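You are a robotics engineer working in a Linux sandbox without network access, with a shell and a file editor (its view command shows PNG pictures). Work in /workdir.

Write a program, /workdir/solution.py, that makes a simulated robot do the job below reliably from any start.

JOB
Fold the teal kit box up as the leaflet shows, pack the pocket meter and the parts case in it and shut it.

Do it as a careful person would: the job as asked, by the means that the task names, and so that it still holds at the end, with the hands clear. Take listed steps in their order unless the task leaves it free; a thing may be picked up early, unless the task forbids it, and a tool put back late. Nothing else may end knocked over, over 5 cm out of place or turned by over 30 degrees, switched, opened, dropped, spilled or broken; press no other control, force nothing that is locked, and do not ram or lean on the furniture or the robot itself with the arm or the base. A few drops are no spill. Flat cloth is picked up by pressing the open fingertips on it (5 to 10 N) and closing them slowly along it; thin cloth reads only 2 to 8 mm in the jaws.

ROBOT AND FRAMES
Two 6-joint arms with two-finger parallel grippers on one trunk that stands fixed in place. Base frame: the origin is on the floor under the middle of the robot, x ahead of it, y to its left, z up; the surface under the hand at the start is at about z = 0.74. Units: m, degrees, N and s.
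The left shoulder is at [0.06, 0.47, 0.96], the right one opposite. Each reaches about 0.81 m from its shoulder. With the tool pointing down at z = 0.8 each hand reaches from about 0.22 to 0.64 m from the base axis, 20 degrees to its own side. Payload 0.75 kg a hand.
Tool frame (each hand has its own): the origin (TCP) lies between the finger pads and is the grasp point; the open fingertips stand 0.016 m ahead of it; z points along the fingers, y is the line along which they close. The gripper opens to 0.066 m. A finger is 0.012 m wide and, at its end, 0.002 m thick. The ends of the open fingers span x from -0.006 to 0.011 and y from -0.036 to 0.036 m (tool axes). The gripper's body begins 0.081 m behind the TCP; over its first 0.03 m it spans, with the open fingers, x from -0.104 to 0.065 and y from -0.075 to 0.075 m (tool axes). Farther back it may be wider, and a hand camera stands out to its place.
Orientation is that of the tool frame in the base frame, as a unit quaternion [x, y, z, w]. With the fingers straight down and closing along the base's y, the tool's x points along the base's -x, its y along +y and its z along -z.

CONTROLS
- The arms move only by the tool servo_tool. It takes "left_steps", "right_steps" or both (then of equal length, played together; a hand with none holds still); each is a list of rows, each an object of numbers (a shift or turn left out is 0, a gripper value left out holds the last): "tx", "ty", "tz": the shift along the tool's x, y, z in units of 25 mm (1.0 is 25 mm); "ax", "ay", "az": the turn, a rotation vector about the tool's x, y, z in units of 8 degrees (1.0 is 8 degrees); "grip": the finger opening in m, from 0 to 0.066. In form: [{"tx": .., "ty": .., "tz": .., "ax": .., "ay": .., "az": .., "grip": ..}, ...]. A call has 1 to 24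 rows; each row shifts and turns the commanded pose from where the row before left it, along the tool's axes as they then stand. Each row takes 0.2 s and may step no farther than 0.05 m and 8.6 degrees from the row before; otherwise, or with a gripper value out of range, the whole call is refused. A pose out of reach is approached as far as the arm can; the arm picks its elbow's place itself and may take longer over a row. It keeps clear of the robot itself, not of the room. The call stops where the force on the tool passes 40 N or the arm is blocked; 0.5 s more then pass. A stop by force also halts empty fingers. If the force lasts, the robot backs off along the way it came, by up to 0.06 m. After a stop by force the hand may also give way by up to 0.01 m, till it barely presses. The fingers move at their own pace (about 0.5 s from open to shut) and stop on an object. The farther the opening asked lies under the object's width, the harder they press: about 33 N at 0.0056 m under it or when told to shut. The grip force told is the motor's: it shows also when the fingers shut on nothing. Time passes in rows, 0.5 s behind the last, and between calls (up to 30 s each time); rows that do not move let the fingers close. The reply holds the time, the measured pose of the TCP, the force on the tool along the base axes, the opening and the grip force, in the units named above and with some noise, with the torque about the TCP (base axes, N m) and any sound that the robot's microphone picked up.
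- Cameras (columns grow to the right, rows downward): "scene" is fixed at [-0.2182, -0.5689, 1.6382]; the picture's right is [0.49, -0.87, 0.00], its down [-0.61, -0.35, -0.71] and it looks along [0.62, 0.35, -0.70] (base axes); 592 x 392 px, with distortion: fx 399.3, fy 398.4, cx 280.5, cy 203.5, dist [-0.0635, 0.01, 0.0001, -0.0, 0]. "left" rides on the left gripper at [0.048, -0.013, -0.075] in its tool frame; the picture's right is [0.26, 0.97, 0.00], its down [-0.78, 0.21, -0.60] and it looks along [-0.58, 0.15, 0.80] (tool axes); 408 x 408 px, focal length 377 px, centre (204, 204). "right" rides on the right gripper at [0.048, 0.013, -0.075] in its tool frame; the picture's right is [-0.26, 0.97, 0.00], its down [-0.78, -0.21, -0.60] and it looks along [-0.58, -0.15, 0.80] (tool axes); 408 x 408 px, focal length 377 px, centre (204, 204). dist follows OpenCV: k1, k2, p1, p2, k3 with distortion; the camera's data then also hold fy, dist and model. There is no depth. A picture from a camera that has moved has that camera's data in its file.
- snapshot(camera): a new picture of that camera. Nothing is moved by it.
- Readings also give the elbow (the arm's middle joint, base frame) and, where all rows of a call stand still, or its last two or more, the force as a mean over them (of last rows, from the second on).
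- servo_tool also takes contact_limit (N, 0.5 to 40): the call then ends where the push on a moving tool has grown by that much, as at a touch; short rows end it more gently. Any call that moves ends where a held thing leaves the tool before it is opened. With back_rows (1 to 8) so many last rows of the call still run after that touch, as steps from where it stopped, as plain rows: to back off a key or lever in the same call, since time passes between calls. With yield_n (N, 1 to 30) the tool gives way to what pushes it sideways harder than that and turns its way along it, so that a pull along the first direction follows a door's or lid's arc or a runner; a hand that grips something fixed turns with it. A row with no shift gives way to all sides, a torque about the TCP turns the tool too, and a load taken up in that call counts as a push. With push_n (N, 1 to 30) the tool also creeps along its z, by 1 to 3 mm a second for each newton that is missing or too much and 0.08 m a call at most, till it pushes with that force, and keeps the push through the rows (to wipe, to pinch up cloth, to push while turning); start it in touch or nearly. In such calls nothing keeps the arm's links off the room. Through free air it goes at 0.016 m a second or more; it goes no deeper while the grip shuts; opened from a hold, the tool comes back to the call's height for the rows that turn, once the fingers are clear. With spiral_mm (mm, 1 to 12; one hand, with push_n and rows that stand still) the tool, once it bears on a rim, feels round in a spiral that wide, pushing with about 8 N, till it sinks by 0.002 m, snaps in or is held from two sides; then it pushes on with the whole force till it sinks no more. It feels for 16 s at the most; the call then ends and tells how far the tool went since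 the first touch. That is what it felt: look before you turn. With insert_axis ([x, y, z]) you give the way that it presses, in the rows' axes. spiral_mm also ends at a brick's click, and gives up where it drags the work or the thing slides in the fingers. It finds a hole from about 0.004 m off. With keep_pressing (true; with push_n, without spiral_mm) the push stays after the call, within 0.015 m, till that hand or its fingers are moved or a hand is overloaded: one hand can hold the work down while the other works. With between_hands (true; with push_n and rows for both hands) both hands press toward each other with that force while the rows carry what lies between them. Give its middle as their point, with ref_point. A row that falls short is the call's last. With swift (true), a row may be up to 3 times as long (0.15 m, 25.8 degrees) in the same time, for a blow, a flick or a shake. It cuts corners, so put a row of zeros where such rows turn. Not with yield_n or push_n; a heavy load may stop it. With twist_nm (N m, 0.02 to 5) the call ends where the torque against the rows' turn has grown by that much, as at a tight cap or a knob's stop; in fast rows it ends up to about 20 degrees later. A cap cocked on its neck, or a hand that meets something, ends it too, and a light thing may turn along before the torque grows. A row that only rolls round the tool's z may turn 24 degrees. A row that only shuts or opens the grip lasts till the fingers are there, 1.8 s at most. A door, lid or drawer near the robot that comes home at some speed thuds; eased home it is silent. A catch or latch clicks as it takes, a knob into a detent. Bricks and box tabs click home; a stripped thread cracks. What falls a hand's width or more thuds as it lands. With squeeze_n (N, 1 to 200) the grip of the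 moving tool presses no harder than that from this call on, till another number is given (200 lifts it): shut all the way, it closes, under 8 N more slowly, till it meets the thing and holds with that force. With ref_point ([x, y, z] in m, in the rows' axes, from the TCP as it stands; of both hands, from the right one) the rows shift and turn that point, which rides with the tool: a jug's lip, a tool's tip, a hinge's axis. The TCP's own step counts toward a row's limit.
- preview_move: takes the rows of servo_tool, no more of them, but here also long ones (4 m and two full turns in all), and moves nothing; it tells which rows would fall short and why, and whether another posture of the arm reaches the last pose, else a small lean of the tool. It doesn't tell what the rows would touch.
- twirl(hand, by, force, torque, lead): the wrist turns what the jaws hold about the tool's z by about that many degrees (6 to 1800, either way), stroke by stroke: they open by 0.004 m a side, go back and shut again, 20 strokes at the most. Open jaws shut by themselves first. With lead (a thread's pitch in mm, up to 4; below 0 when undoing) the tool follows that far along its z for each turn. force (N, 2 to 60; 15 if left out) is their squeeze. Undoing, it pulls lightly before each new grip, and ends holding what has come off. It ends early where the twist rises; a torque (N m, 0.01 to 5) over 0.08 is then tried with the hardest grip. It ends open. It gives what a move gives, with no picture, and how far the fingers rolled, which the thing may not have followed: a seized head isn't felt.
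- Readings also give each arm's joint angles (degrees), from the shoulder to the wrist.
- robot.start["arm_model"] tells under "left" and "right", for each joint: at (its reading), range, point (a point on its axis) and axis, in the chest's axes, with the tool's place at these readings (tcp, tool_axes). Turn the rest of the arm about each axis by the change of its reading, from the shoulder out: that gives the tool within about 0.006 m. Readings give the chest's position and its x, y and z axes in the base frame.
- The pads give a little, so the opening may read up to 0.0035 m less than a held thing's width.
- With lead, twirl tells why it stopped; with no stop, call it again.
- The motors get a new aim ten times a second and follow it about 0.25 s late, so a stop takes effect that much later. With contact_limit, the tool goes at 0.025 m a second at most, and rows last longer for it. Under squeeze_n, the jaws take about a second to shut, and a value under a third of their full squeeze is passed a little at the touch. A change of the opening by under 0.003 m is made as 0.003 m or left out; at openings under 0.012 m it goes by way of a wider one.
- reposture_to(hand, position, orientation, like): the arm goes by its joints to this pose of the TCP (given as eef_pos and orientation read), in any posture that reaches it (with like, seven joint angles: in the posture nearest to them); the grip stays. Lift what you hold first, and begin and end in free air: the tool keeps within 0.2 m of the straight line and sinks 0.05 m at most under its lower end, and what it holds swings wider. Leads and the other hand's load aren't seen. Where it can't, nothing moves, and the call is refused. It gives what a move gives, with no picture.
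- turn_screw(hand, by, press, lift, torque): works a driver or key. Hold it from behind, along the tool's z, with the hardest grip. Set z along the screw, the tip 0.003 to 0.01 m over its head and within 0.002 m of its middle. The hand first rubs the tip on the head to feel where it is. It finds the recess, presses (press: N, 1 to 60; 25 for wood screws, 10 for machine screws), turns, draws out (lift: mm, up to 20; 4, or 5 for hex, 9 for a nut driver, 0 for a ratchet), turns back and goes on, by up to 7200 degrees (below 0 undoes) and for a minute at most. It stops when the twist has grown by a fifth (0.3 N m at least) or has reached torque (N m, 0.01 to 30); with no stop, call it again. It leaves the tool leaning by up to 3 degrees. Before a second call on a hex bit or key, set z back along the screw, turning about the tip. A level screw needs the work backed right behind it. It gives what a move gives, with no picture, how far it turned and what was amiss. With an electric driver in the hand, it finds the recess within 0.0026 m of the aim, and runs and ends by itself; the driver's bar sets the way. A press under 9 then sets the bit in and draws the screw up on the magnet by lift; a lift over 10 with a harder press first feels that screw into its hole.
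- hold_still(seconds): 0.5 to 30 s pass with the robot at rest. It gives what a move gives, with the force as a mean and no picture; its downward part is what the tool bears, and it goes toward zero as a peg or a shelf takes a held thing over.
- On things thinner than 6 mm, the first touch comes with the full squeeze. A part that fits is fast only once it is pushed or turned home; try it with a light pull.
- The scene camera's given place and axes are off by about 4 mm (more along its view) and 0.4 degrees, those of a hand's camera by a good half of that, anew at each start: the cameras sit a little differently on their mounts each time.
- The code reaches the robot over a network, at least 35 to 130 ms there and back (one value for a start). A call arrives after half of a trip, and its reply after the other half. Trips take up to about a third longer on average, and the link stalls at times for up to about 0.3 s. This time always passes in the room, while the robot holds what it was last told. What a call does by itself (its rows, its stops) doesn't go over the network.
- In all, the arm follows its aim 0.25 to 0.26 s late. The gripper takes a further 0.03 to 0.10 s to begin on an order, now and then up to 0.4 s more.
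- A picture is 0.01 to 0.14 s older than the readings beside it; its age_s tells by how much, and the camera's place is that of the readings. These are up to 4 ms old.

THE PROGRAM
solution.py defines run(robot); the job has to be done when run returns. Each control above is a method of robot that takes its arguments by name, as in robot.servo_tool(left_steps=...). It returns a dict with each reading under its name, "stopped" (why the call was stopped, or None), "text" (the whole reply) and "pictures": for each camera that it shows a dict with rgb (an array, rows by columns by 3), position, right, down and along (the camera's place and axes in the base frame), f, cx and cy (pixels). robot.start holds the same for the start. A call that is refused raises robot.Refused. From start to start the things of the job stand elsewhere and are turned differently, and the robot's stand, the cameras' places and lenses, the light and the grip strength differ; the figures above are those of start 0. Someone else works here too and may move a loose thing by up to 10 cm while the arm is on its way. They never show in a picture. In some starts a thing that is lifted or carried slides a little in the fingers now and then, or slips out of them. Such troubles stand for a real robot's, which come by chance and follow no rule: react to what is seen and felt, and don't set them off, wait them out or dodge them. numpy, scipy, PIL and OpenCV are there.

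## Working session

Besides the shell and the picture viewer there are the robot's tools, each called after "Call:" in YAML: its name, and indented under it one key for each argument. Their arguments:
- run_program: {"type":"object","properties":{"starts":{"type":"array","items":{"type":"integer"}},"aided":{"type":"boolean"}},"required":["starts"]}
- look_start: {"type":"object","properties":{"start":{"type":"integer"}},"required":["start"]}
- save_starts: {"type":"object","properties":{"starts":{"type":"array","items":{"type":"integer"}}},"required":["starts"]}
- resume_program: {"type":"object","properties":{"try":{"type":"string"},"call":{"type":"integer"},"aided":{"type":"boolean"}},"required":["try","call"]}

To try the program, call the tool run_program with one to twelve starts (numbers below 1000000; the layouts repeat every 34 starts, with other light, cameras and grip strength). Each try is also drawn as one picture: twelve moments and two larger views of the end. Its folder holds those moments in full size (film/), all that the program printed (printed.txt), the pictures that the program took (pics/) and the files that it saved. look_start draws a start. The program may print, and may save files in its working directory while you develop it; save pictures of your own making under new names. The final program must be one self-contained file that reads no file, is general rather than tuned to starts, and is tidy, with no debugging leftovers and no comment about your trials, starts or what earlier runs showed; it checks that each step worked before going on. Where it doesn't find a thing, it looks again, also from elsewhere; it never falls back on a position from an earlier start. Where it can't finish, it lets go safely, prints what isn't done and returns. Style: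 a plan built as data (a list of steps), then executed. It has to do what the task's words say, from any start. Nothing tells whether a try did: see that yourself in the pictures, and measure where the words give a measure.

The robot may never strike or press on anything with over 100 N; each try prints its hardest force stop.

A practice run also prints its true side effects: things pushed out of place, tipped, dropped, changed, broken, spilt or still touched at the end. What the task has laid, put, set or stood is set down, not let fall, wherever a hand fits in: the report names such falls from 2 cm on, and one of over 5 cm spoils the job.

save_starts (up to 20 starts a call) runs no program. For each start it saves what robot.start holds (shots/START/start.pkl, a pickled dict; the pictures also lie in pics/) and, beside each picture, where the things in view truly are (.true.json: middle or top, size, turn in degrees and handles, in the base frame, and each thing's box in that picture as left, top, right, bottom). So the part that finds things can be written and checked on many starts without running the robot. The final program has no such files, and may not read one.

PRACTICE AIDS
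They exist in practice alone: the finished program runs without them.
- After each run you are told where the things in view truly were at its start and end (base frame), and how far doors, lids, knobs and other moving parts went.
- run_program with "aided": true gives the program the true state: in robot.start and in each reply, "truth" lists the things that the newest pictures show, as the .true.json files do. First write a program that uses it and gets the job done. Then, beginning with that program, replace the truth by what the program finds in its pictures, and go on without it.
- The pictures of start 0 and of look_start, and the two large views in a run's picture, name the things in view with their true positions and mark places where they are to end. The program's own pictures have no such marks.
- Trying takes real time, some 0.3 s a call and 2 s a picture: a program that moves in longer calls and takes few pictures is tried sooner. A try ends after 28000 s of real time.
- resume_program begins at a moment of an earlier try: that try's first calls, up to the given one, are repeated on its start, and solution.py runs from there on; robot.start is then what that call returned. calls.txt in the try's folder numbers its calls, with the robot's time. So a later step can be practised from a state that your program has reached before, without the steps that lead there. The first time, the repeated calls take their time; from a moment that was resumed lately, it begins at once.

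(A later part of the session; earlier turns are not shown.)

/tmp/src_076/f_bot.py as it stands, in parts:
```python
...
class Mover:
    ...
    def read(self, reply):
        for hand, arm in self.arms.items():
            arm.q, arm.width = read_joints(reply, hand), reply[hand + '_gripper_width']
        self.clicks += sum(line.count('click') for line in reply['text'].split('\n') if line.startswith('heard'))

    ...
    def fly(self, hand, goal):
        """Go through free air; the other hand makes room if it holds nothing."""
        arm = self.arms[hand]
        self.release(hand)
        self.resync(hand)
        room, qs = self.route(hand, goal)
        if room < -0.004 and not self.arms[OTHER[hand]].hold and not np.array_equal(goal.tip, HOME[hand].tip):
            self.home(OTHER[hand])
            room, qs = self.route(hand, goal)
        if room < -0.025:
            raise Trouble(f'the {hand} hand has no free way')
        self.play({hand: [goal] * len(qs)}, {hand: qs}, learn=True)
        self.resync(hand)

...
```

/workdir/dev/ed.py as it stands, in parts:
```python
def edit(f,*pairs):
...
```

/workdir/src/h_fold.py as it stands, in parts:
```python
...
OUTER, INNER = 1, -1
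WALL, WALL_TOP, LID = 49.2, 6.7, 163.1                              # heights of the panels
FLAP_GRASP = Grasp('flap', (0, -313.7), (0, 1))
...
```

```bash
cd /workdir && python3 - <<'E'
exec(open('/workdir/dev/ed.py').read())
edit('f_bot.py',('''        """Go through free air; the other hand makes room if it holds nothing."""
        arm = self.arms[hand]
''','''        """Go through free air; the other hand makes room if it holds nothing."""
'''))
edit('h_fold.py',("WALL, WALL_TOP, LID = 49.2, 6.7, 163.1                              # heights of the panels","WALL, WALL_TOP = 49.2, 6.7                                          # heights of the panels"))
E
./mk clean && grep -c "DEV LAYER" solution.py; (timeout 500 python3 dev/fake.py 28 0 2>&1 | tail -4 | cut -c1-200); cp -r src /tmp/src_078; cp solution.py /tmp/solution_078.py; md5sum solution.py
```

```text
1809 solution.py
0
== start 0
    3 put the pocket meter out of the way [ 0.44  0.3  27.  ] [0.52 0.38 0.  ] 0
      24 fold in the near wing tight right -8 (-8, 'joint', (47, -6, 147, 80, 10, 11)) ['fold_wing', 'bend', 'run'] [ 0.316 -0.192  0.861]
   time 974 calls 299
63715237abe91d7efede31096d831180  solution.py
```

Call:
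run_program:
  starts: [20,21,22,23,24,25,26,27,28,29,30,31]

```text
start 20: the program ran to its end; ended at 1134 s after 410 calls; force stops 0; side effects: none; picture: runs/078_start20/film.png
truly, at the start (base frame, m): teal kit box middle [0.395, -0.089, 0.741], turned 173.0 degrees; pocket meter middle [0.334, 0.309, 0.748], turned 40.0 degrees; teal kit box inside top [0.395, -0.091, 0.743], turned 173.0 degrees; parts case middle [0.321, -0.454, 0.75], turned -107.0 degrees; teal kit box right front ear middle [0.3, 0.036, 0.742], turned to 0.0 degrees (shut 90.0, open 0.0); teal kit box inner wall middle [0.416, 0.076, 0.741], turned to 0.0 degrees (shut 90.0, open 0.0); teal kit box wall top middle [0.413, 0.049, 0.741], turned to 0.0 degrees (shut 90.0, open 0.0); teal kit box front wall middle [0.41, 0.021, 0.741], turned to 0.0 degrees (shut 90.0, open 0.0); teal kit box back wall middle [0.381, -0.2, 0.741], turned to -0.0 degrees (shut 90.0, open 0.0); teal kit box right back ear middle [0.271, -0.185, 0.741], turned to 0.0 degrees (shut 90.0, open 0.0); teal kit box lid middle [0.368, -0.305, 0.742], turned to 0.0 degrees (shut 90.0, open 0.0); teal kit box right lid wing middle [0.267, -0.295, 0.742], turned to 0.0 degrees (shut 90.0, open 0.0); teal kit box right side middle [0.285, -0.075, 0.741], turned to 0.0 degrees (shut 90.0, open 0.0); teal kit box left back ear middle [0.492, -0.213, 0.741], turned to 0.0 degrees (shut 90.0, open 0.0); teal kit box left lid wing middle [0.468, -0.321, 0.742], turned to -0.0 degrees (shut 90.0, open 0.0); teal kit box left front ear middle [0.52, 0.008, 0.741], turned to -0.0 degrees (shut 90.0, open 0.0)
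truly, at the end (base frame, m): teal kit box middle [0.37, 0.02, 0.741], turned 176.0 degrees; pocket meter middle [0.373, 0.05, 0.751], turned 86.0 degrees; teal kit box inside top [0.37, 0.019, 0.743], turned 176.0 degrees; parts case middle [0.368, -0.018, 0.751], turned -94.0 degrees; orange pulley middle [0.351, 0.475, 0.762], turned 180.0 degrees; pulley rest middle [0.35, 0.475, 0.745], turned -90.0 degrees; teal kit box wall top middle [0.376, 0.104, 0.791], turned to 88.7 degrees (shut 90.0, open 0.0); teal kit box front wall middle [0.376, 0.107, 0.766], turned to 89.4 degrees (shut 90.0, open 0.0); teal kit box back wall middle [0.364, -0.066, 0.766], turned to 90.4 degrees (shut 90.0, open 0.0); teal kit box right back ear middle [0.305, -0.059, 0.766], turned to 89.8 degrees (shut 90.0, open 0.0); teal kit box left back ear middle [0.423, -0.067, 0.766], turned to 89.8 degrees (shut 90.0, open 0.0); teal kit box lid middle [0.37, 0.016, 0.787], turned to 92.0 degrees (shut 90.0, open 0.0); teal kit box right side middle [0.283, 0.026, 0.766], turned to 89.5 degrees (shut 90.0, open 0.0); teal kit box left side middle [0.456, 0.014, 0.766], turned to 89.6 degrees (shut 90.0, open 0.0)
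truly, parts that move: teal kit box right front ear turns from 90 (shut) to 0 (open) degrees: 0 at the start, -22.6 to 152.5 on the way, 89.6 at the end; teal kit box inner wall turns from 90 (shut) to 0 (open) degrees: 0 at the start, -1.2 to 107.3 on the way, 90.4 at the end; teal kit box wall top turns from 90 (shut) to 0 (open) degrees: 0 at the start, -1.6 to 98.1 on the way, 88.7 at the end; teal kit box front wall turns from 90 (shut) to 0 (open) degrees: 0 at the start, -0.6 to 90.6 on the way, 89.4 at the end; teal kit box back wall turns from 90 (shut) to 0 (open) degrees: -0 at the start, -1.8 to 90.5 on the way, 90.4 at the end; teal kit box right back ear turns from 90 (shut) to 0 (open) degrees: 0 at the start, -22.6 to 151.3 on the way, 89.8 at the end; teal kit box lid turns from 90 (shut) to 0 (open) degrees: 0 at the start, -0.2 to 92 on the way, 92 at the end; teal kit box right lid wing turns from 90 (shut) to 0 (open) degrees: 0 at the start, 0 to 145 on the way, 87.9 at the end
The box is folded, packed and shut.

start 21: the program ran to its end; ended at 1208 s after 422 calls; force stops 0; side effects: none; picture: runs/078_start21/film.png
truly, at the start (base frame, m): teal kit box middle [0.334, -0.112, 0.741], turned -163.0 degrees; pocket meter middle [0.322, 0.294, 0.748], turned 69.0 degrees; parts case middle [0.339, -0.451, 0.751], turned 146.0 degrees; teal kit box inner wall middle [0.285, 0.048, 0.741], turned to 0.0 degrees (shut 90.0, open 0.0); teal kit box wall top middle [0.293, 0.021, 0.741], turned to 0.0 degrees (shut 90.0, open 0.0); teal kit box left front ear middle [0.407, 0.028, 0.741], turned to -0.0 degrees (shut 90.0, open 0.0); teal kit box front wall middle [0.302, -0.005, 0.741], turned to -0.0 degrees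 (shut 90.0, open 0.0); teal kit box left side middle [0.441, -0.079, 0.741], turned to -0.0 degrees (shut 90.0, open 0.0); teal kit box back wall middle [0.367, -0.218, 0.741], turned to 0.0 degrees (shut 90.0, open 0.0); teal kit box right back ear middle [0.261, -0.25, 0.741], turned to 0.0 degrees (shut 90.0, open 0.0); teal kit box right side middle [0.228, -0.144, 0.741], turned to 0.0 degrees (shut 90.0, open 0.0); teal kit box lid middle [0.398, -0.319, 0.741], turned to -0.0 degrees (shut 90.0, open 0.0); teal kit box right lid wing middle [0.302, -0.352, 0.741], turned to 0.0 degrees (shut 90.0, open 0.0); teal kit box left back ear middle [0.473, -0.185, 0.741], turned to 0.0 degrees (shut 90.0, open 0.0); teal kit box left lid wing middle [0.495, -0.293, 0.741], turned to 0.0 degrees (shut 90.0, open 0.0); teal kit box lid flap middle [0.428, -0.416, 0.741], turned to -0.0 degrees (shut 90.0, open 0.0)
truly, at the end (base frame, m): teal kit box middle [0.372, 0.018, 0.741], turned -179.0 degrees; pocket meter middle [0.373, 0.049, 0.751], turned 91.0 degrees; teal kit box inside top [0.372, 0.016, 0.743], turned -179.0 degrees; parts case middle [0.375, -0.02, 0.751], turned 91.0 degrees; orange pulley middle [0.351, 0.425, 0.762], turned 180.0 degrees; pulley rest middle [0.35, 0.425, 0.745], turned -90.0 degrees; white bearing cap middle [0.389, 0.517, 0.762], turned -90.0 degrees; blue thumb nut middle [0.3, 0.51, 0.747], turned -90.0 degrees; teal kit box wall top middle [0.37, 0.102, 0.791], turned to 89.8 degrees (shut 90.0, open 0.0); white bearing post middle [0.461, 0.517, 0.773], turned -90.0 degrees; teal kit box front wall middle [0.37, 0.105, 0.766], turned to 89.4 degrees (shut 90.0, open 0.0); green brush holder middle [0.384, 0.573, 0.777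], turned -90.0 degrees; motor parts holder middle [0.425, 0.545, 0.75], turned -90.0 degrees; blue pole shoe middle [0.457, 0.573, 0.804], turned -90.0 degrees; teal kit box right back ear middle [0.314, -0.066, 0.766], turned to 90.0 degrees (shut 90.0, open 0.0); teal kit box back wall middle [0.374, -0.068, 0.766], turned to 90.5 degrees (shut 90.0, open 0.0)
truly, parts that move: teal kit box inner wall turns from 90 (shut) to 0 (open) degrees: 0 at the start, -1.3 to 106.1 on the way, 89.4 at the end; teal kit box wall top turns from 90 (shut) to 0 (open) degrees: 0 at the start, -1.6 to 98.2 on the way, 89.8 at the end; teal kit box left front ear turns from 90 (shut) to 0 (open) degrees: -0 at the start, -25.8 to 150 on the way, 89.6 at the end; teal kit box front wall turns from 90 (shut) to 0 (open) degrees: -0 at the start, -2.2 to 90.6 on the way, 89.4 at the end; teal kit box left side turns from 90 (shut) to 0 (open) degrees: -0 at the start, -0 to 145.4 on the way, 89.4 at the end; teal kit box back wall turns from 90 (shut) to 0 (open) degrees: 0 at the start, -1.3 to 90.5 on the way, 90.5 at the end; teal kit box right back ear turns from 90 (shut) to 0 (open) degrees: 0 at the start, -29.2 to 153.1 on the way, 90 at the end; teal kit box right side turns from 90 (shut) to 0 (open) degrees: 0 at the start, 0 to 147 on the way, 89.4 at the end
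The box is folded, packed and shut.

start 22: the program ran to its end; ended at 1450 s after 514 calls; force stops 5, the hardest at 40 N; side effects: none; picture: runs/078_start22/film.png
truly, at the start (base frame, m): teal kit box middle [0.378, -0.025, 0.741], turned 174.0 degrees; pocket meter middle [0.336, 0.341, 0.748], turned 86.0 degrees; teal kit box inside top [0.378, -0.027, 0.743], turned 174.0 degrees; parts case middle [0.464, -0.384, 0.748], turned 91.0 degrees; teal kit box right front ear middle [0.28, 0.099, 0.741], turned to -0.0 degrees (shut 90.0, open 0.0); teal kit box back wall middle [0.365, -0.135, 0.741], turned to -0.0 degrees (shut 90.0, open 0.0); teal kit box wall top middle [0.393, 0.113, 0.741], turned to -0.0 degrees (shut 90.0, open 0.0); teal kit box inner wall middle [0.396, 0.141, 0.741], turned to -0.0 degrees (shut 90.0, open 0.0); teal kit box front wall middle [0.39, 0.086, 0.741], turned to -0.0 degrees (shut 90.0, open 0.0); teal kit box right back ear middle [0.255, -0.123, 0.741], turned to 0.0 degrees (shut 90.0, open 0.0); teal kit box lid middle [0.354, -0.241, 0.741], turned to 0.0 degrees (shut 90.0, open 0.0); teal kit box right lid wing middle [0.253, -0.233, 0.741], turned to 0.0 degrees (shut 90.0, open 0.0); teal kit box right side middle [0.267, -0.013, 0.741], turned to 0.0 degrees (shut 90.0, open 0.0); teal kit box left back ear middle [0.476, -0.147, 0.741], turned to 0.0 degrees (shut 90.0, open 0.0); teal kit box left lid wing middle [0.454, -0.255, 0.741], turned to 0.0 degrees (shut 90.0, open 0.0); teal kit box left front ear middle [0.501, 0.075, 0.741], turned to -0.0 degrees (shut 90.0, open 0.0)
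truly, at the end (base frame, m): teal kit box middle [0.4, 0.008, 0.741], turned 176.0 degrees; pocket meter middle [0.399, 0.05, 0.751], turned -93.0 degrees; teal kit box inside top [0.4, 0.006, 0.743], turned 176.0 degrees; parts case middle [0.412, -0.026, 0.751], turned -94.0 degrees; teal kit box lid flap middle [0.388, -0.181, 0.928], turned to 80.0 degrees (shut 90.0, open 0.0); teal kit box lid middle [0.389, -0.156, 0.844], turned to 19.2 degrees (shut 90.0, open 0.0); teal kit box right lid wing middle [0.304, -0.136, 0.856], turned to 76.0 degrees (shut 90.0, open 0.0); teal kit box left lid wing middle [0.473, -0.146, 0.857], turned to 87.3 degrees (shut 90.0, open 0.0); orange pulley middle [0.401, 0.525, 0.762], turned 180.0 degrees; teal kit box wall top middle [0.405, 0.091, 0.791], turned to 87.2 degrees (shut 90.0, open 0.0); teal kit box front wall middle [0.405, 0.095, 0.766], turned to 89.4 degrees (shut 90.0, open 0.0); teal kit box back wall middle [0.393, -0.097, 0.758], turned to 41.0 degrees (shut 90.0, open 0.0); teal kit box inner wall middle [0.405, 0.088, 0.767], turned to 91.9 degrees (shut 90.0, open 0.0); teal kit box right back ear middle [0.335, -0.071, 0.766], turned to 91.0 degrees (shut 90.0, open 0.0); teal kit box left back ear middle [0.454, -0.079, 0.766], turned to 90.1 degrees (shut 90.0, open 0.0); teal kit box right side middle [0.313, 0.014, 0.766], turned to 89.0 degrees (shut 90.0, open 0.0)
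truly, parts that move: teal kit box right front ear turns from 90 (shut) to 0 (open) degrees: -0 at the start, -58.5 to 152.5 on the way, 89.6 at the end; teal kit box back wall turns from 90 (shut) to 0 (open) degrees: -0 at the start, -1.3 to 91 on the way, 41 at the end; teal kit box wall top turns from 90 (shut) to 0 (open) degrees: -0 at the start, -1.4 to 97.5 on the way, 87.2 at the end; teal kit box inner wall turns from 90 (shut) to 0 (open) degrees: -0 at the start, -1 to 109 on the way, 91.9 at the end; teal kit box front wall turns from 90 (shut) to 0 (open) degrees: -0 at the start, -3.7 to 90.6 on the way, 89.4 at the end; teal kit box right back ear turns from 90 (shut) to 0 (open) degrees: 0 at the start, -58.5 to 152.7 on the way, 91 at the end; teal kit box lid turns from 90 (shut) to 0 (open) degrees: 0 at the start, -0.5 to 41.3 on the way, 19.2 at the end; teal kit box right lid wing turns from 90 (shut) to 0 (open) degrees: 0 at the start, 0 to 145.3 on the way, 76 at the end
shut the lid: the move was stopped: stopped in row 19 (right hand): the force on the tool passed its limit at 40 N (the readings are from after the stop); the commanded pose is now the measured one
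shut the lid: the move was stopped: stopped in row 13 (right hand): the force on the tool passed its limit at 40 N (the readings are from after the stop); the commanded pose is now the measured one
shut the lid: the move was stopped: stopped in row 13 (right hand): the force on the tool passed its limit at 40 N (the readings are from after the stop); the commanded pose is now the measured one
shut the lid: the move was stopped: stopped in row 13 (right hand): the force on the tool passed its limit at 40 N (the readings are from after the stop); the commanded pose is now the measured one
shut the lid: the move was stopped: stopped in row 13 (right hand): the force on the tool passed its limit at 40 N (the readings are from after the stop); the commanded pose is now the measured one
Not done: shut the lid

start 23: the program ran to its end; ended at 1231 s after 431 calls; force stops 0; side effects: none; picture: runs/078_start23/film.png
truly, at the start (base frame, m): teal kit box middle [0.461, 0.05, 0.741], turned -169.0 degrees; pocket meter middle [0.674, 0.328, 0.748], turned -149.0 degrees; parts case middle [0.53, -0.299, 0.751], turned 174.0 degrees; teal kit box inner wall middle [0.429, 0.213, 0.741], turned to 0.0 degrees (shut 90.0, open 0.0); teal kit box wall top middle [0.434, 0.186, 0.741], turned to 0.0 degrees (shut 90.0, open 0.0); teal kit box front wall middle [0.439, 0.159, 0.741], turned to 0.0 degrees (shut 90.0, open 0.0); teal kit box right back ear middle [0.373, -0.08, 0.741], turned to 0.0 degrees (shut 90.0, open 0.0); teal kit box right lid wing middle [0.404, -0.186, 0.742], turned to 0.0 degrees (shut 90.0, open 0.0); teal kit box right front ear middle [0.33, 0.139, 0.741], turned to 0.0 degrees (shut 90.0, open 0.0); teal kit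 box left front ear middle [0.548, 0.182, 0.741], turned to -0.0 degrees (shut 90.0, open 0.0); teal kit box right side middle [0.352, 0.028, 0.741], turned to -0.0 degrees (shut 90.0, open 0.0); teal kit box back wall middle [0.482, -0.059, 0.741], turned to -0.0 degrees (shut 90.0, open 0.0); teal kit box lid middle [0.503, -0.163, 0.742], turned to 0.0 degrees (shut 90.0, open 0.0); teal kit box left side middle [0.57, 0.071, 0.741], turned to -0.0 degrees (shut 90.0, open 0.0); teal kit box lid flap middle [0.523, -0.263, 0.741], turned to -0.0 degrees (shut 90.0, open 0.0); teal kit box left lid wing middle [0.603, -0.147, 0.742], turned to 0.0 degrees (shut 90.0, open 0.0)
truly, at the end (base frame, m): teal kit box middle [0.374, 0.028, 0.741], turned 179.0 degrees; pocket meter middle [0.378, 0.055, 0.751], turned -90.0 degrees; teal kit box inside top [0.374, 0.027, 0.743], turned 179.0 degrees; parts case middle [0.377, -0.01, 0.751], turned 89.0 degrees; teal kit box wall top middle [0.375, 0.112, 0.791], turned to 89.9 degrees (shut 90.0, open 0.0); teal kit box front wall middle [0.375, 0.115, 0.766], turned to 89.4 degrees (shut 90.0, open 0.0); teal kit box inner wall middle [0.375, 0.108, 0.766], turned to 89.2 degrees (shut 90.0, open 0.0); teal kit box back wall middle [0.373, -0.058, 0.766], turned to 89.6 degrees (shut 90.0, open 0.0); teal kit box right back ear middle [0.313, -0.054, 0.766], turned to 89.6 degrees (shut 90.0, open 0.0); teal kit box left back ear middle [0.432, -0.056, 0.766], turned to 89.6 degrees (shut 90.0, open 0.0); teal kit box lid middle [0.374, 0.023, 0.787], turned to 92.8 degrees (shut 90.0, open 0.0); teal kit box right side middle [0.287, 0.03, 0.766], turned to 89.6 degrees (shut 90.0, open 0.0); teal kit box right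 lid wing middle [0.291, 0.027, 0.768], turned to 87.9 degrees (shut 90.0, open 0.0); teal kit box left side middle [0.461, 0.027, 0.766], turned to 89.5 degrees (shut 90.0, open 0.0); blue thumb nut middle [0.4, 0.66, 0.747], turned -90.0 degrees; white bearing cap middle [0.489, 0.667, 0.762], turned -90.0 degrees
truly, parts that move: teal kit box inner wall turns from 90 (shut) to 0 (open) degrees: 0 at the start, -0.2 to 109.2 on the way, 89.2 at the end; teal kit box wall top turns from 90 (shut) to 0 (open) degrees: 0 at the start, -0.5 to 98.1 on the way, 89.9 at the end; teal kit box front wall turns from 90 (shut) to 0 (open) degrees: 0 at the start, -1.7 to 90.6 on the way, 89.4 at the end; teal kit box right back ear turns from 90 (shut) to 0 (open) degrees: 0 at the start, -35.3 to 152.2 on the way, 89.6 at the end; teal kit box right lid wing turns from 90 (shut) to 0 (open) degrees: 0 at the start, 0 to 145.1 on the way, 87.9 at the end; teal kit box right front ear turns from 90 (shut) to 0 (open) degrees: 0 at the start, -35.4 to 152.1 on the way, 89.6 at the end; teal kit box left front ear turns from 90 (shut) to 0 (open) degrees: -0 at the start, -27.9 to 149.7 on the way, 89.6 at the end; teal kit box right side turns from 90 (shut) to 0 (open) degrees: -0 at the start, -0 to 148.4 on the way, 89.6 at the end
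The box is folded, packed and shut.

start 24: the program ran to its end; ended at 1109 s after 394 calls; force stops 0; side effects: none; picture: runs/078_start24/film.png
truly, at the start (base frame, m): teal kit box middle [0.375, 0.044, 0.741], turned 163.0 degrees; pocket meter middle [0.458, 0.37, 0.748], turned 26.0 degrees; teal kit box inside top [0.374, 0.042, 0.743], turned 163.0 degrees; parts case middle [0.441, -0.351, 0.748], turned -151.0 degrees; teal kit box wall top middle [0.417, 0.177, 0.741], turned to -0.0 degrees (shut 90.0, open 0.0); teal kit box inner wall middle [0.425, 0.203, 0.741], turned to -0.0 degrees (shut 90.0, open 0.0); teal kit box front wall middle [0.408, 0.15, 0.741], turned to -0.0 degrees (shut 90.0, open 0.0); teal kit box right front ear middle [0.303, 0.185, 0.741], turned to -0.0 degrees (shut 90.0, open 0.0); teal kit box left front ear middle [0.514, 0.118, 0.741], turned to -0.0 degrees (shut 90.0, open 0.0); teal kit box right side middle [0.269, 0.077, 0.741], turned to 0.0 degrees (shut 90.0, open 0.0); teal kit box left side middle [0.481, 0.011, 0.741], turned to 0.0 degrees (shut 90.0, open 0.0); teal kit box back wall middle [0.342, -0.062, 0.741], turned to -0.0 degrees (shut 90.0, open 0.0); teal kit box right lid wing middle [0.212, -0.136, 0.741], turned to 0.0 degrees (shut 90.0, open 0.0); teal kit box lid middle [0.31, -0.163, 0.741], turned to -0.0 degrees (shut 90.0, open 0.0); teal kit box right back ear middle [0.236, -0.028, 0.741], turned to 0.0 degrees (shut 90.0, open 0.0); teal kit box left lid wing middle [0.405, -0.197, 0.741], turned to 0.0 degrees (shut 90.0, open 0.0)
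truly, at the end (base frame, m): teal kit box middle [0.386, 0.017, 0.741], turned -180.0 degrees; pocket meter middle [0.386, 0.046, 0.751], turned 91.0 degrees; teal kit box inside top [0.386, 0.016, 0.743], turned -180.0 degrees; parts case middle [0.384, -0.023, 0.751], turned -90.0 degrees; orange pulley middle [0.401, 0.525, 0.762], turned 180.0 degrees; teal kit box wall top middle [0.385, 0.101, 0.791], turned to 88.6 degrees (shut 90.0, open 0.0); pulley rest middle [0.4, 0.525, 0.745], turned -90.0 degrees; teal kit box front wall middle [0.385, 0.104, 0.766], turned to 89.4 degrees (shut 90.0, open 0.0); teal kit box inner wall middle [0.385, 0.097, 0.767], turned to 90.6 degrees (shut 90.0, open 0.0); teal kit box right back ear middle [0.327, -0.066, 0.766], turned to 89.8 degrees (shut 90.0, open 0.0); teal kit box back wall middle [0.386, -0.069, 0.766], turned to 90.3 degrees (shut 90.0, open 0.0); teal kit box left back ear middle [0.445, -0.065, 0.766], turned to 89.8 degrees (shut 90.0, open 0.0); teal kit box lid middle [0.386, 0.013, 0.789], turned to 90.8 degrees (shut 90.0, open 0.0); white bearing cap middle [0.439, 0.617, 0.762], turned -90.0 degrees; teal kit box right lid wing middle [0.303, 0.015, 0.77], turned to 87.8 degrees (shut 90.0, open 0.0); teal kit box right side middle [0.299, 0.017, 0.766], turned to 89.3 degrees (shut 90.0, open 0.0)
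truly, parts that move: teal kit box wall top turns from 90 (shut) to 0 (open) degrees: -0 at the start, -0.6 to 98.2 on the way, 88.6 at the end; teal kit box inner wall turns from 90 (shut) to 0 (open) degrees: -0 at the start, -0.3 to 109.2 on the way, 90.6 at the end; teal kit box front wall turns from 90 (shut) to 0 (open) degrees: -0 at the start, -1.2 to 90.6 on the way, 89.4 at the end; teal kit box right front ear turns from 90 (shut) to 0 (open) degrees: -0 at the start, -21.6 to 152.4 on the way, 89.6 at the end; teal kit box left front ear turns from 90 (shut) to 0 (open) degrees: -0 at the start, -25.1 to 151.6 on the way, 89.6 at the end; teal kit box right side turns from 90 (shut) to 0 (open) degrees: 0 at the start, 0 to 143.9 on the way, 89.3 at the end; teal kit box left side turns from 90 (shut) to 0 (open) degrees: 0 at the start, 0 to 145.1 on the way, 89.3 at the end; teal kit box back wall turns from 90 (shut) to 0 (open) degrees: -0 at the start, -2.3 to 90.5 on the way, 90.3 at the end
The box is folded, packed and shut.

start 25: the program ran to its end; ended at 1229 s after 424 calls; force stops 0; side effects: none; picture: runs/078_start25/film.png
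truly, at the start (base frame, m): teal kit box middle [0.29, 0.16, 0.742], turned 173.0 degrees; pocket meter middle [0.382, 0.427, 0.748], turned 102.0 degrees; teal kit box inside top [0.29, 0.159, 0.743], turned 173.0 degrees; parts case middle [0.382, -0.233, 0.748], turned -48.0 degrees; teal kit box lid middle [0.266, -0.055, 0.741], turned to 0.1 degrees (shut 90.0, open 0.0); teal kit box back wall middle [0.278, 0.05, 0.742], turned to -0.1 degrees (shut 90.0, open 0.0); teal kit box left lid wing middle [0.366, -0.07, 0.741], turned to 0.0 degrees (shut 90.0, open 0.0); teal kit box left back ear middle [0.388, 0.038, 0.742], turned to -0.0 degrees (shut 90.0, open 0.0); teal kit box wall top middle [0.306, 0.299, 0.742], turned to 0.0 degrees (shut 90.0, open 0.0); teal kit box front wall middle [0.303, 0.271, 0.742], turned to 0.0 degrees (shut 90.0, open 0.0); teal kit box inner wall middle [0.309, 0.326, 0.742], turned to 0.0 degrees (shut 90.0, open 0.0); teal kit box lid flap middle [0.254, -0.156, 0.741], turned to -0.0 degrees (shut 90.0, open 0.0); teal kit box left front ear middle [0.414, 0.26, 0.742], turned to 0.0 degrees (shut 90.0, open 0.0); teal kit box left side middle [0.401, 0.148, 0.742], turned to -0.0 degrees (shut 90.0, open 0.0); box leaflet middle [0.631, -0.039, 0.873], turned -80.0 degrees; orange pulley middle [0.301, 0.575, 0.762], turned 180.0 degrees
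truly, at the end (base frame, m): teal kit box middle [0.368, 0.01, 0.741], turned -179.0 degrees; pocket meter middle [0.367, 0.039, 0.751], turned 91.0 degrees; teal kit box inside top [0.368, 0.008, 0.743], turned -179.0 degrees; parts case middle [0.369, -0.033, 0.751], turned -89.0 degrees; teal kit box wall top middle [0.367, 0.093, 0.791], turned to 88.6 degrees (shut 90.0, open 0.0); teal kit box front wall middle [0.367, 0.096, 0.766], turned to 89.4 degrees (shut 90.0, open 0.0); teal kit box inner wall middle [0.367, 0.089, 0.767], turned to 90.6 degrees (shut 90.0, open 0.0); orange pulley middle [0.301, 0.575, 0.762], turned 180.0 degrees; teal kit box back wall middle [0.37, -0.078, 0.766], turned to 87.4 degrees (shut 90.0, open 0.0); teal kit box right back ear middle [0.311, -0.075, 0.766], turned to 89.4 degrees (shut 90.0, open 0.0); pulley rest middle [0.3, 0.575, 0.745], turned -90.0 degrees; teal kit box left back ear middle [0.429, -0.073, 0.766], turned to 89.4 degrees (shut 90.0, open 0.0); teal kit box lid middle [0.368, 0.002, 0.79], turned to 92.7 degrees (shut 90.0, open 0.0); teal kit box right side middle [0.282, 0.008, 0.766], turned to 89.6 degrees (shut 90.0, open 0.0); teal kit box right lid wing middle [0.286, 0.004, 0.771], turned to 87.9 degrees (shut 90.0, open 0.0); teal kit box left side middle [0.455, 0.011, 0.766], turned to 89.5 degrees (shut 90.0, open 0.0)
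truly, parts that move: teal kit box lid turns from 90 (shut) to 0 (open) degrees: 0.1 at the start, -0.2 to 93 on the way, 92.7 at the end; teal kit box back wall turns from 90 (shut) to 0 (open) degrees: -0.1 at the start, -1 to 90.5 on the way, 87.4 at the end; teal kit box left lid wing turns from 90 (shut) to 0 (open) degrees: 0 at the start, 0 to 146.9 on the way, 87.8 at the end; teal kit box left back ear turns from 90 (shut) to 0 (open) degrees: -0 at the start, -27.9 to 150.1 on the way, 89.4 at the end; teal kit box wall top turns from 90 (shut) to 0 (open) degrees: 0 at the start, -0.2 to 98.2 on the way, 88.6 at the end; teal kit box front wall turns from 90 (shut) to 0 (open) degrees: 0 at the start, -1.8 to 90.5 on the way, 89.4 at the end; teal kit box inner wall turns from 90 (shut) to 0 (open) degrees: 0 at the start, 0 to 106.3 on the way, 90.6 at the end; teal kit box lid flap turns from 90 (shut) to 0 (open) degrees: -0 at the start, -19.1 to 135.5 on the way, 86.9 at the end
The box is folded, packed and shut.

start 26: the program ran to its end; ended at 1190 s after 431 calls; force stops 0; side effects: none; picture: runs/078_start26/film.png
truly, at the start (base frame, m): teal kit box middle [0.359, 0.073, 0.741], turned -163.0 degrees; pocket meter middle [0.45, 0.335, 0.748], turned 65.0 degrees; parts case middle [0.478, -0.305, 0.748], turned -60.0 degrees; teal kit box front wall middle [0.327, 0.179, 0.741], turned to -0.0 degrees (shut 90.0, open 0.0); teal kit box left front ear middle [0.433, 0.213, 0.741], turned to -0.0 degrees (shut 90.0, open 0.0); teal kit box wall top middle [0.319, 0.206, 0.741], turned to -0.0 degrees (shut 90.0, open 0.0); teal kit box inner wall middle [0.311, 0.232, 0.741], turned to 0.0 degrees (shut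 90.0, open 0.0); teal kit box left side middle [0.465, 0.105, 0.741], turned to 0.0 degrees (shut 90.0, open 0.0); teal kit box right lid wing middle [0.326, -0.167, 0.741], turned to 0.0 degrees (shut 90.0, open 0.0); teal kit box right back ear middle [0.284, -0.065, 0.741], turned to 0.0 degrees (shut 90.0, open 0.0); teal kit box right front ear middle [0.22, 0.148, 0.741], turned to -0.0 degrees (shut 90.0, open 0.0); teal kit box lid middle [0.421, -0.135, 0.741], turned to 0.0 degrees (shut 90.0, open 0.0); teal kit box back wall middle [0.391, -0.034, 0.741], turned to -0.0 degrees (shut 90.0, open 0.0); teal kit box right side middle [0.252, 0.041, 0.741], turned to 0.0 degrees (shut 90.0, open 0.0); teal kit box left back ear middle [0.497, -0.001, 0.741], turned to 0.0 degrees (shut 90.0, open 0.0); teal kit box lid flap middle [0.451, -0.232, 0.741], turned to 0.0 degrees (shut 90.0, open 0.0)
truly, at the end (base frame, m): teal kit box middle [0.37, 0.019, 0.741], turned 180.0 degrees; pocket meter middle [0.371, 0.049, 0.751], turned 90.0 degrees; teal kit box inside top [0.37, 0.017, 0.743], turned 180.0 degrees; parts case middle [0.37, -0.02, 0.751], turned -90.0 degrees; orange pulley middle [0.351, 0.525, 0.762], turned 180.0 degrees; teal kit box wall top middle [0.37, 0.103, 0.791], turned to 88.9 degrees (shut 90.0, open 0.0); pulley rest middle [0.35, 0.525, 0.745], turned -90.0 degrees; teal kit box front wall middle [0.37, 0.106, 0.766], turned to 89.4 degrees (shut 90.0, open 0.0); teal kit box inner wall middle [0.37, 0.099, 0.766], turned to 90.3 degrees (shut 90.0, open 0.0); teal kit box back wall middle [0.369, -0.067, 0.766], turned to 90.2 degrees (shut 90.0, open 0.0); teal kit box right back ear middle [0.31, -0.064, 0.766], turned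 to 90.0 degrees (shut 90.0, open 0.0); teal kit box left back ear middle [0.429, -0.065, 0.766], turned to 89.8 degrees (shut 90.0, open 0.0); blue thumb nut middle [0.3, 0.61, 0.747], turned -90.0 degrees; white bearing post middle [0.461, 0.617, 0.773], turned -90.0 degrees; teal kit box lid middle [0.37, 0.014, 0.787], turned to 92.1 degrees (shut 90.0, open 0.0); teal kit box right side middle [0.283, 0.02, 0.766], turned to 89.7 degrees (shut 90.0, open 0.0)
truly, parts that move: teal kit box front wall turns from 90 (shut) to 0 (open) degrees: -0 at the start, -0.7 to 90.6 on the way, 89.4 at the end; teal kit box left front ear turns from 90 (shut) to 0 (open) degrees: -0 at the start, -27.9 to 150.6 on the way, 89.6 at the end; teal kit box wall top turns from 90 (shut) to 0 (open) degrees: -0 at the start, -0.4 to 98.1 on the way, 88.9 at the end; teal kit box inner wall turns from 90 (shut) to 0 (open) degrees: 0 at the start, -0.1 to 109.3 on the way, 90.3 at the end; teal kit box left side turns from 90 (shut) to 0 (open) degrees: 0 at the start, 0 to 146.4 on the way, 89.6 at the end; teal kit box right lid wing turns from 90 (shut) to 0 (open) degrees: 0 at the start, 0 to 144.6 on the way, 87.9 at the end; teal kit box right back ear turns from 90 (shut) to 0 (open) degrees: 0 at the start, -27.9 to 152 on the way, 90 at the end; teal kit box right front ear turns from 90 (shut) to 0 (open) degrees: -0 at the start, -27.9 to 152.6 on the way, 89.6 at the end
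put the pocket meter out of the way: the pocket meter is not in the fingers
The box is folded, packed and shut.

start 27: the program ran to its end; ended at 1264 s after 465 calls; force stops 0; side effects: none; picture: runs/078_start27/film.png
truly, at the start (base frame, m): teal kit box middle [0.358, 0.074, 0.741], turned 177.0 degrees; pocket meter middle [0.356, 0.366, 0.748], turned 106.0 degrees; teal kit box inside top [0.358, 0.072, 0.743], turned 177.0 degrees; parts case middle [0.357, -0.39, 0.748], turned -143.0 degrees; teal kit box back wall middle [0.352, -0.037, 0.741], turned to -0.0 degrees (shut 90.0, open 0.0); teal kit box lid middle [0.346, -0.143, 0.741], turned to 0.0 degrees (shut 90.0, open 0.0); teal kit box inner wall middle [0.368, 0.24, 0.741], turned to 0.0 degrees (shut 90.0, open 0.0); teal kit box right back ear middle [0.241, -0.031, 0.741], turned to 0.0 degrees (shut 90.0, open 0.0); teal kit box wall top middle [0.366, 0.213, 0.741], turned to -0.0 degrees (shut 90.0, open 0.0); teal kit box left front ear middle [0.476, 0.18, 0.741], turned to -0.0 degrees (shut 90.0, open 0.0); teal kit box right lid wing middle [0.245, -0.141, 0.741], turned to 0.0 degrees (shut 90.0, open 0.0); teal kit box left back ear middle [0.463, -0.043, 0.741], turned to 0.0 degrees (shut 90.0, open 0.0); teal kit box front wall middle [0.365, 0.185, 0.741], turned to -0.0 degrees (shut 90.0, open 0.0); teal kit box left lid wing middle [0.447, -0.152, 0.741], turned to 0.0 degrees (shut 90.0, open 0.0); teal kit box lid flap middle [0.341, -0.244, 0.741], turned to 0.0 degrees (shut 90.0, open 0.0); teal kit box right side middle [0.247, 0.08, 0.741], turned to 0.0 degrees (shut 90.0, open 0.0)
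truly, at the end (base frame, m): teal kit box middle [0.37, 0.013, 0.741], turned 179.0 degrees; pocket meter middle [0.371, 0.043, 0.751], turned -91.0 degrees; teal kit box inside top [0.37, 0.011, 0.743], turned 179.0 degrees; parts case middle [0.369, -0.026, 0.751], turned -91.0 degrees; teal kit box wall top middle [0.372, 0.096, 0.791], turned to 86.7 degrees (shut 90.0, open 0.0); teal kit box front wall middle [0.372, 0.099, 0.766], turned to 89.4 degrees (shut 90.0, open 0.0); teal kit box inner wall middle [0.371, 0.092, 0.767], turned to 92.5 degrees (shut 90.0, open 0.0); teal kit box back wall middle [0.369, -0.074, 0.766], turned to 90.5 degrees (shut 90.0, open 0.0); teal kit box right back ear middle [0.31, -0.069, 0.766], turned to 90.7 degrees (shut 90.0, open 0.0); teal kit box left back ear middle [0.428, -0.071, 0.766], turned to 90.7 degrees (shut 90.0, open 0.0); white bearing cap middle [0.339, 0.617, 0.762], turned -90.0 degrees; teal kit box lid middle [0.37, 0.008, 0.787], turned to 91.9 degrees (shut 90.0, open 0.0); teal kit box right side middle [0.284, 0.014, 0.766], turned to 89.5 degrees (shut 90.0, open 0.0); teal kit box right lid wing middle [0.288, 0.012, 0.768], turned to 87.8 degrees (shut 90.0, open 0.0); motor parts holder middle [0.375, 0.645, 0.75], turned -90.0 degrees; teal kit box left side middle [0.457, 0.011, 0.766], turned to 89.5 degrees (shut 90.0, open 0.0)
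truly, parts that move: teal kit box back wall turns from 90 (shut) to 0 (open) degrees: -0 at the start, -2.4 to 90.5 on the way, 90.5 at the end; teal kit box lid turns from 90 (shut) to 0 (open) degrees: 0 at the start, -1.2 to 91.9 on the way, 91.9 at the end; teal kit box inner wall turns from 90 (shut) to 0 (open) degrees: 0 at the start, 0 to 109.8 on the way, 92.5 at the end; teal kit box right back ear turns from 90 (shut) to 0 (open) degrees: 0 at the start, -27 to 152.3 on the way, 90.7 at the end; teal kit box wall top turns from 90 (shut) to 0 (open) degrees: -0 at the start, -0.3 to 98.1 on the way, 86.7 at the end; teal kit box left front ear turns from 90 (shut) to 0 (open) degrees: -0 at the start, -27.5 to 149.8 on the way, 89.6 at the end; teal kit box right lid wing turns from 90 (shut) to 0 (open) degrees: 0 at the start, 0 to 145.4 on the way, 87.8 at the end; teal kit box left back ear turns from 90 (shut) to 0 (open) degrees: 0 at the start, -27.5 to 149.3 on the way, 90.7 at the end
put the parts case out of the way: the parts case is no longer where it was seen
The box is folded, packed and shut.

start 28: the program ran to its end; ended at 1430 s after 543 calls; force stops 0; side effects: none; picture: runs/078_start28/film.png
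truly, at the start (base frame, m): teal kit box middle [0.451, 0.035, 0.741], turned 153.0 degrees; pocket meter middle [0.473, 0.393, 0.748], turned -63.0 degrees; teal kit box inside top [0.45, 0.033, 0.743], turned 153.0 degrees; parts case middle [0.456, -0.332, 0.748], turned -71.0 degrees; teal kit box back wall middle [0.4, -0.064, 0.741], turned to -0.0 degrees (shut 90.0, open 0.0); teal kit box lid middle [0.352, -0.159, 0.741], turned to 0.0 degrees (shut 90.0, open 0.0); teal kit box right lid wing middle [0.26, -0.116, 0.741], turned to 0.0 degrees (shut 90.0, open 0.0); teal kit box right back ear middle [0.301, -0.013, 0.741], turned to 0.0 degrees (shut 90.0, open 0.0); teal kit box right side middle [0.352, 0.085, 0.741], turned to 0.0 degrees (shut 90.0, open 0.0); teal kit box left lid wing middle [0.44, -0.208, 0.741], turned to 0.0 degrees (shut 90.0, open 0.0); teal kit box right front ear middle [0.403, 0.185, 0.741], turned to -0.0 degrees (shut 90.0, open 0.0); teal kit box lid flap middle [0.305, -0.249, 0.741], turned to 0.0 degrees (shut 90.0, open 0.0); teal kit box left back ear middle [0.499, -0.114, 0.741], turned to 0.0 degrees (shut 90.0, open 0.0); teal kit box front wall middle [0.501, 0.134, 0.741], turned to -0.0 degrees (shut 90.0, open 0.0); teal kit box left side middle [0.55, -0.016, 0.741], turned to 0.0 degrees (shut 90.0, open 0.0); teal kit box wall top middle [0.514, 0.159, 0.741], turned to -0.0 degrees (shut 90.0, open 0.0)
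truly, at the end (base frame, m): teal kit box middle [0.378, 0.018, 0.741], turned 178.0 degrees; pocket meter middle [0.378, 0.049, 0.751], turned 88.0 degrees; teal kit box inside top [0.378, 0.017, 0.743], turned 178.0 degrees; parts case middle [0.375, -0.023, 0.751], turned -92.0 degrees; orange pulley middle [0.401, 0.525, 0.762], turned 180.0 degrees; teal kit box wall top middle [0.381, 0.102, 0.791], turned to 88.7 degrees (shut 90.0, open 0.0); pulley rest middle [0.4, 0.525, 0.745], turned -90.0 degrees; teal kit box front wall middle [0.381, 0.105, 0.766], turned to 89.4 degrees (shut 90.0, open 0.0); teal kit box back wall middle [0.375, -0.069, 0.766], turned to 87.3 degrees (shut 90.0, open 0.0); teal kit box right back ear middle [0.316, -0.063, 0.766], turned to 89.4 degrees (shut 90.0, open 0.0); teal kit box left back ear middle [0.434, -0.067, 0.766], turned to 89.4 degrees (shut 90.0, open 0.0); blue thumb nut middle [0.35, 0.61, 0.747], turned -90.0 degrees; white bearing cap middle [0.439, 0.617, 0.762], turned -90.0 degrees; teal kit box lid middle [0.378, 0.011, 0.793], turned to 91.0 degrees (shut 90.0, open 0.0); teal kit box right lid wing middle [0.295, 0.018, 0.774], turned to 87.8 degrees (shut 90.0, open 0.0); teal kit box right side middle [0.291, 0.021, 0.766], turned to 89.5 degrees (shut 90.0, open 0.0)
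truly, parts that move: teal kit box back wall turns from 90 (shut) to 0 (open) degrees: -0 at the start, -1.1 to 90.5 on the way, 87.3 at the end; teal kit box lid turns from 90 (shut) to 0 (open) degrees: 0 at the start, -6.7 to 92 on the way, 91 at the end; teal kit box right lid wing turns from 90 (shut) to 0 (open) degrees: 0 at the start, 0 to 144.8 on the way, 87.8 at the end; teal kit box right back ear turns from 90 (shut) to 0 (open) degrees: 0 at the start, -14.5 to 151.5 on the way, 89.4 at the end; teal kit box right side turns from 90 (shut) to 0 (open) degrees: 0 at the start, 0 to 141.5 on the way, 89.5 at the end; teal kit box left lid wing turns from 90 (shut) to 0 (open) degrees: 0 at the start, -0.4 to 147.5 on the way, 87.9 at the end; teal kit box right front ear turns from 90 (shut) to 0 (open) degrees: -0 at the start, -14.5 to 152.7 on the way, 89.6 at the end; teal kit box lid flap turns from 90 (shut) to 0 (open) degrees: 0 at the start, -17.4 to 137.6 on the way, 88.3 at the end
put the parts case out of the way: the parts case is no longer where it was seen
The box is folded, packed and shut.

start 29: the program ran to its end; ended at 1203 s after 424 calls; force stops 0; side effects: none; picture: runs/078_start29/film.png
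truly, at the start (base frame, m): teal kit box middle [0.375, 0.005, 0.741], turned -164.0 degrees; pocket meter middle [0.453, 0.308, 0.748], turned 0.0 degrees; teal kit box inside top [0.375, 0.004, 0.743], turned -164.0 degrees; teal kit box inner wall middle [0.33, 0.166, 0.741], turned to 0.0 degrees (shut 90.0, open 0.0); teal kit box wall top middle [0.337, 0.139, 0.741], turned to -0.0 degrees (shut 90.0, open 0.0); teal kit box front wall middle [0.345, 0.112, 0.741], turned to -0.0 degrees (shut 90.0, open 0.0); teal kit box left front ear middle [0.451, 0.144, 0.741], turned to -0.0 degrees (shut 90.0, open 0.0); teal kit box right back ear middle [0.298, -0.131, 0.741], turned to 0.0 degrees (shut 90.0, open 0.0); teal kit box back wall middle [0.405, -0.102, 0.741], turned to -0.0 degrees (shut 90.0, open 0.0); teal kit box right lid wing middle [0.337, -0.234, 0.741], turned to 0.0 degrees (shut 90.0, open 0.0); teal kit box right side middle [0.268, -0.025, 0.741], turned to 0.0 degrees (shut 90.0, open 0.0); teal kit box right front ear middle [0.238, 0.084, 0.741], turned to -0.0 degrees (shut 90.0, open 0.0); teal kit box lid middle [0.434, -0.204, 0.741], turned to 0.0 degrees (shut 90.0, open 0.0); teal kit box left side middle [0.482, 0.035, 0.741], turned to 0.0 degrees (shut 90.0, open 0.0); teal kit box left back ear middle [0.512, -0.071, 0.741], turned to 0.0 degrees (shut 90.0, open 0.0); teal kit box left lid wing middle [0.532, -0.18, 0.741], turned to 0.0 degrees (shut 90.0, open 0.0)
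truly, at the end (base frame, m): teal kit box middle [0.375, 0.015, 0.741], turned 178.0 degrees; pocket meter middle [0.379, 0.044, 0.751], turned 88.0 degrees; teal kit box inside top [0.375, 0.013, 0.743], turned 178.0 degrees; parts case middle [0.374, -0.023, 0.751], turned 88.0 degrees; orange pulley middle [0.351, 0.475, 0.762], turned 180.0 degrees; pulley rest middle [0.35, 0.475, 0.745], turned -90.0 degrees; teal kit box wall top middle [0.378, 0.098, 0.791], turned to 89.0 degrees (shut 90.0, open 0.0); teal kit box front wall middle [0.378, 0.101, 0.766], turned to 89.4 degrees (shut 90.0, open 0.0); white bearing cap middle [0.389, 0.567, 0.762], turned -90.0 degrees; blue thumb nut middle [0.3, 0.56, 0.747], turned -90.0 degrees; white bearing post middle [0.461, 0.567, 0.773], turned -90.0 degrees; teal kit box back wall middle [0.372, -0.072, 0.766], turned to 90.3 degrees (shut 90.0, open 0.0); teal kit box right back ear middle [0.313, -0.067, 0.766], turned to 89.8 degrees (shut 90.0, open 0.0); teal kit box left back ear middle [0.432, -0.071, 0.766], turned to 89.8 degrees (shut 90.0, open 0.0); green brush holder middle [0.384, 0.623, 0.777], turned -90.0 degrees; motor parts holder middle [0.425, 0.595, 0.75], turned -90.0 degrees
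truly, parts that move: teal kit box inner wall turns from 90 (shut) to 0 (open) degrees: 0 at the start, -1 to 110.1 on the way, 90.2 at the end; teal kit box wall top turns from 90 (shut) to 0 (open) degrees: -0 at the start, -1.4 to 97.6 on the way, 89 at the end; teal kit box front wall turns from 90 (shut) to 0 (open) degrees: -0 at the start, -1.2 to 90.6 on the way, 89.4 at the end; teal kit box left front ear turns from 90 (shut) to 0 (open) degrees: -0 at the start, -28.5 to 149.6 on the way, 89.6 at the end; teal kit box right back ear turns from 90 (shut) to 0 (open) degrees: 0 at the start, -27.9 to 151.9 on the way, 89.8 at the end; teal kit box back wall turns from 90 (shut) to 0 (open) degrees: -0 at the start, -0.8 to 90.5 on the way, 90.3 at the end; teal kit box right lid wing turns from 90 (shut) to 0 (open) degrees: 0 at the start, 0 to 147.6 on the way, 88.1 at the end; teal kit box right side turns from 90 (shut) to 0 (open) degrees: 0 at the start, 0 to 146.4 on the way, 89.5 at the end
The box is folded, packed and shut.

start 30: the program ran to its end; ended at 1195 s after 423 calls; force stops 0; side effects: none; picture: runs/078_start30/film.png
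truly, at the start (base frame, m): teal kit box middle [0.37, 0.087, 0.741], turned -169.0 degrees; pocket meter middle [0.431, 0.355, 0.748], turned -58.0 degrees; teal kit box inside top [0.37, 0.085, 0.743], turned -169.0 degrees; parts case middle [0.38, -0.347, 0.748], turned -40.0 degrees; teal kit box front wall middle [0.349, 0.196, 0.741], turned to -0.0 degrees (shut 90.0, open 0.0); teal kit box wall top middle [0.343, 0.223, 0.741], turned to -0.0 degrees (shut 90.0, open 0.0); teal kit box left front ear middle [0.457, 0.218, 0.741], turned to -0.0 degrees (shut 90.0, open 0.0); teal kit box inner wall middle [0.338, 0.25, 0.741], turned to 0.0 degrees (shut 90.0, open 0.0); teal kit box right back ear middle [0.282, -0.043, 0.741], turned to 0.0 degrees (shut 90.0, open 0.0); teal kit box back wall middle [0.391, -0.023, 0.741], turned to -0.0 degrees (shut 90.0, open 0.0); teal kit box right lid wing middle [0.313, -0.149, 0.741], turned to 0.0 degrees (shut 90.0, open 0.0); teal kit box left side middle [0.479, 0.108, 0.741], turned to 0.0 degrees (shut 90.0, open 0.0); teal kit box lid middle [0.411, -0.127, 0.741], turned to 0.0 degrees (shut 90.0, open 0.0); teal kit box right side middle [0.261, 0.065, 0.741], turned to 0.0 degrees (shut 90.0, open 0.0); teal kit box left lid wing middle [0.511, -0.111, 0.741], turned to 0.0 degrees (shut 90.0, open 0.0); teal kit box lid flap middle [0.431, -0.226, 0.741], turned to 0.0 degrees (shut 90.0, open 0.0)
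truly, at the end (base frame, m): teal kit box middle [0.376, 0.025, 0.741], turned 179.0 degrees; pocket meter middle [0.376, 0.056, 0.751], turned 90.0 degrees; teal kit box inside top [0.376, 0.024, 0.743], turned 179.0 degrees; parts case middle [0.375, -0.011, 0.751], turned -90.0 degrees; orange pulley middle [0.351, 0.525, 0.762], turned 180.0 degrees; teal kit box wall top middle [0.376, 0.109, 0.791], turned to 88.2 degrees (shut 90.0, open 0.0); pulley rest middle [0.35, 0.525, 0.745], turned -90.0 degrees; teal kit box front wall middle [0.376, 0.112, 0.766], turned to 89.4 degrees (shut 90.0, open 0.0); teal kit box inner wall middle [0.376, 0.105, 0.767], turned to 91.0 degrees (shut 90.0, open 0.0); teal kit box back wall middle [0.375, -0.061, 0.766], turned to 90.4 degrees (shut 90.0, open 0.0); teal kit box right back ear middle [0.316, -0.057, 0.766], turned to 89.9 degrees (shut 90.0, open 0.0); teal kit box left back ear middle [0.434, -0.058, 0.766], turned to 89.9 degrees (shut 90.0, open 0.0); white bearing cap middle [0.389, 0.617, 0.762], turned -90.0 degrees; blue thumb nut middle [0.3, 0.61, 0.747], turned -90.0 degrees; teal kit box lid middle [0.376, 0.021, 0.788], turned to 91.2 degrees (shut 90.0, open 0.0); white bearing post middle [0.461, 0.617, 0.773], turned -90.0 degrees
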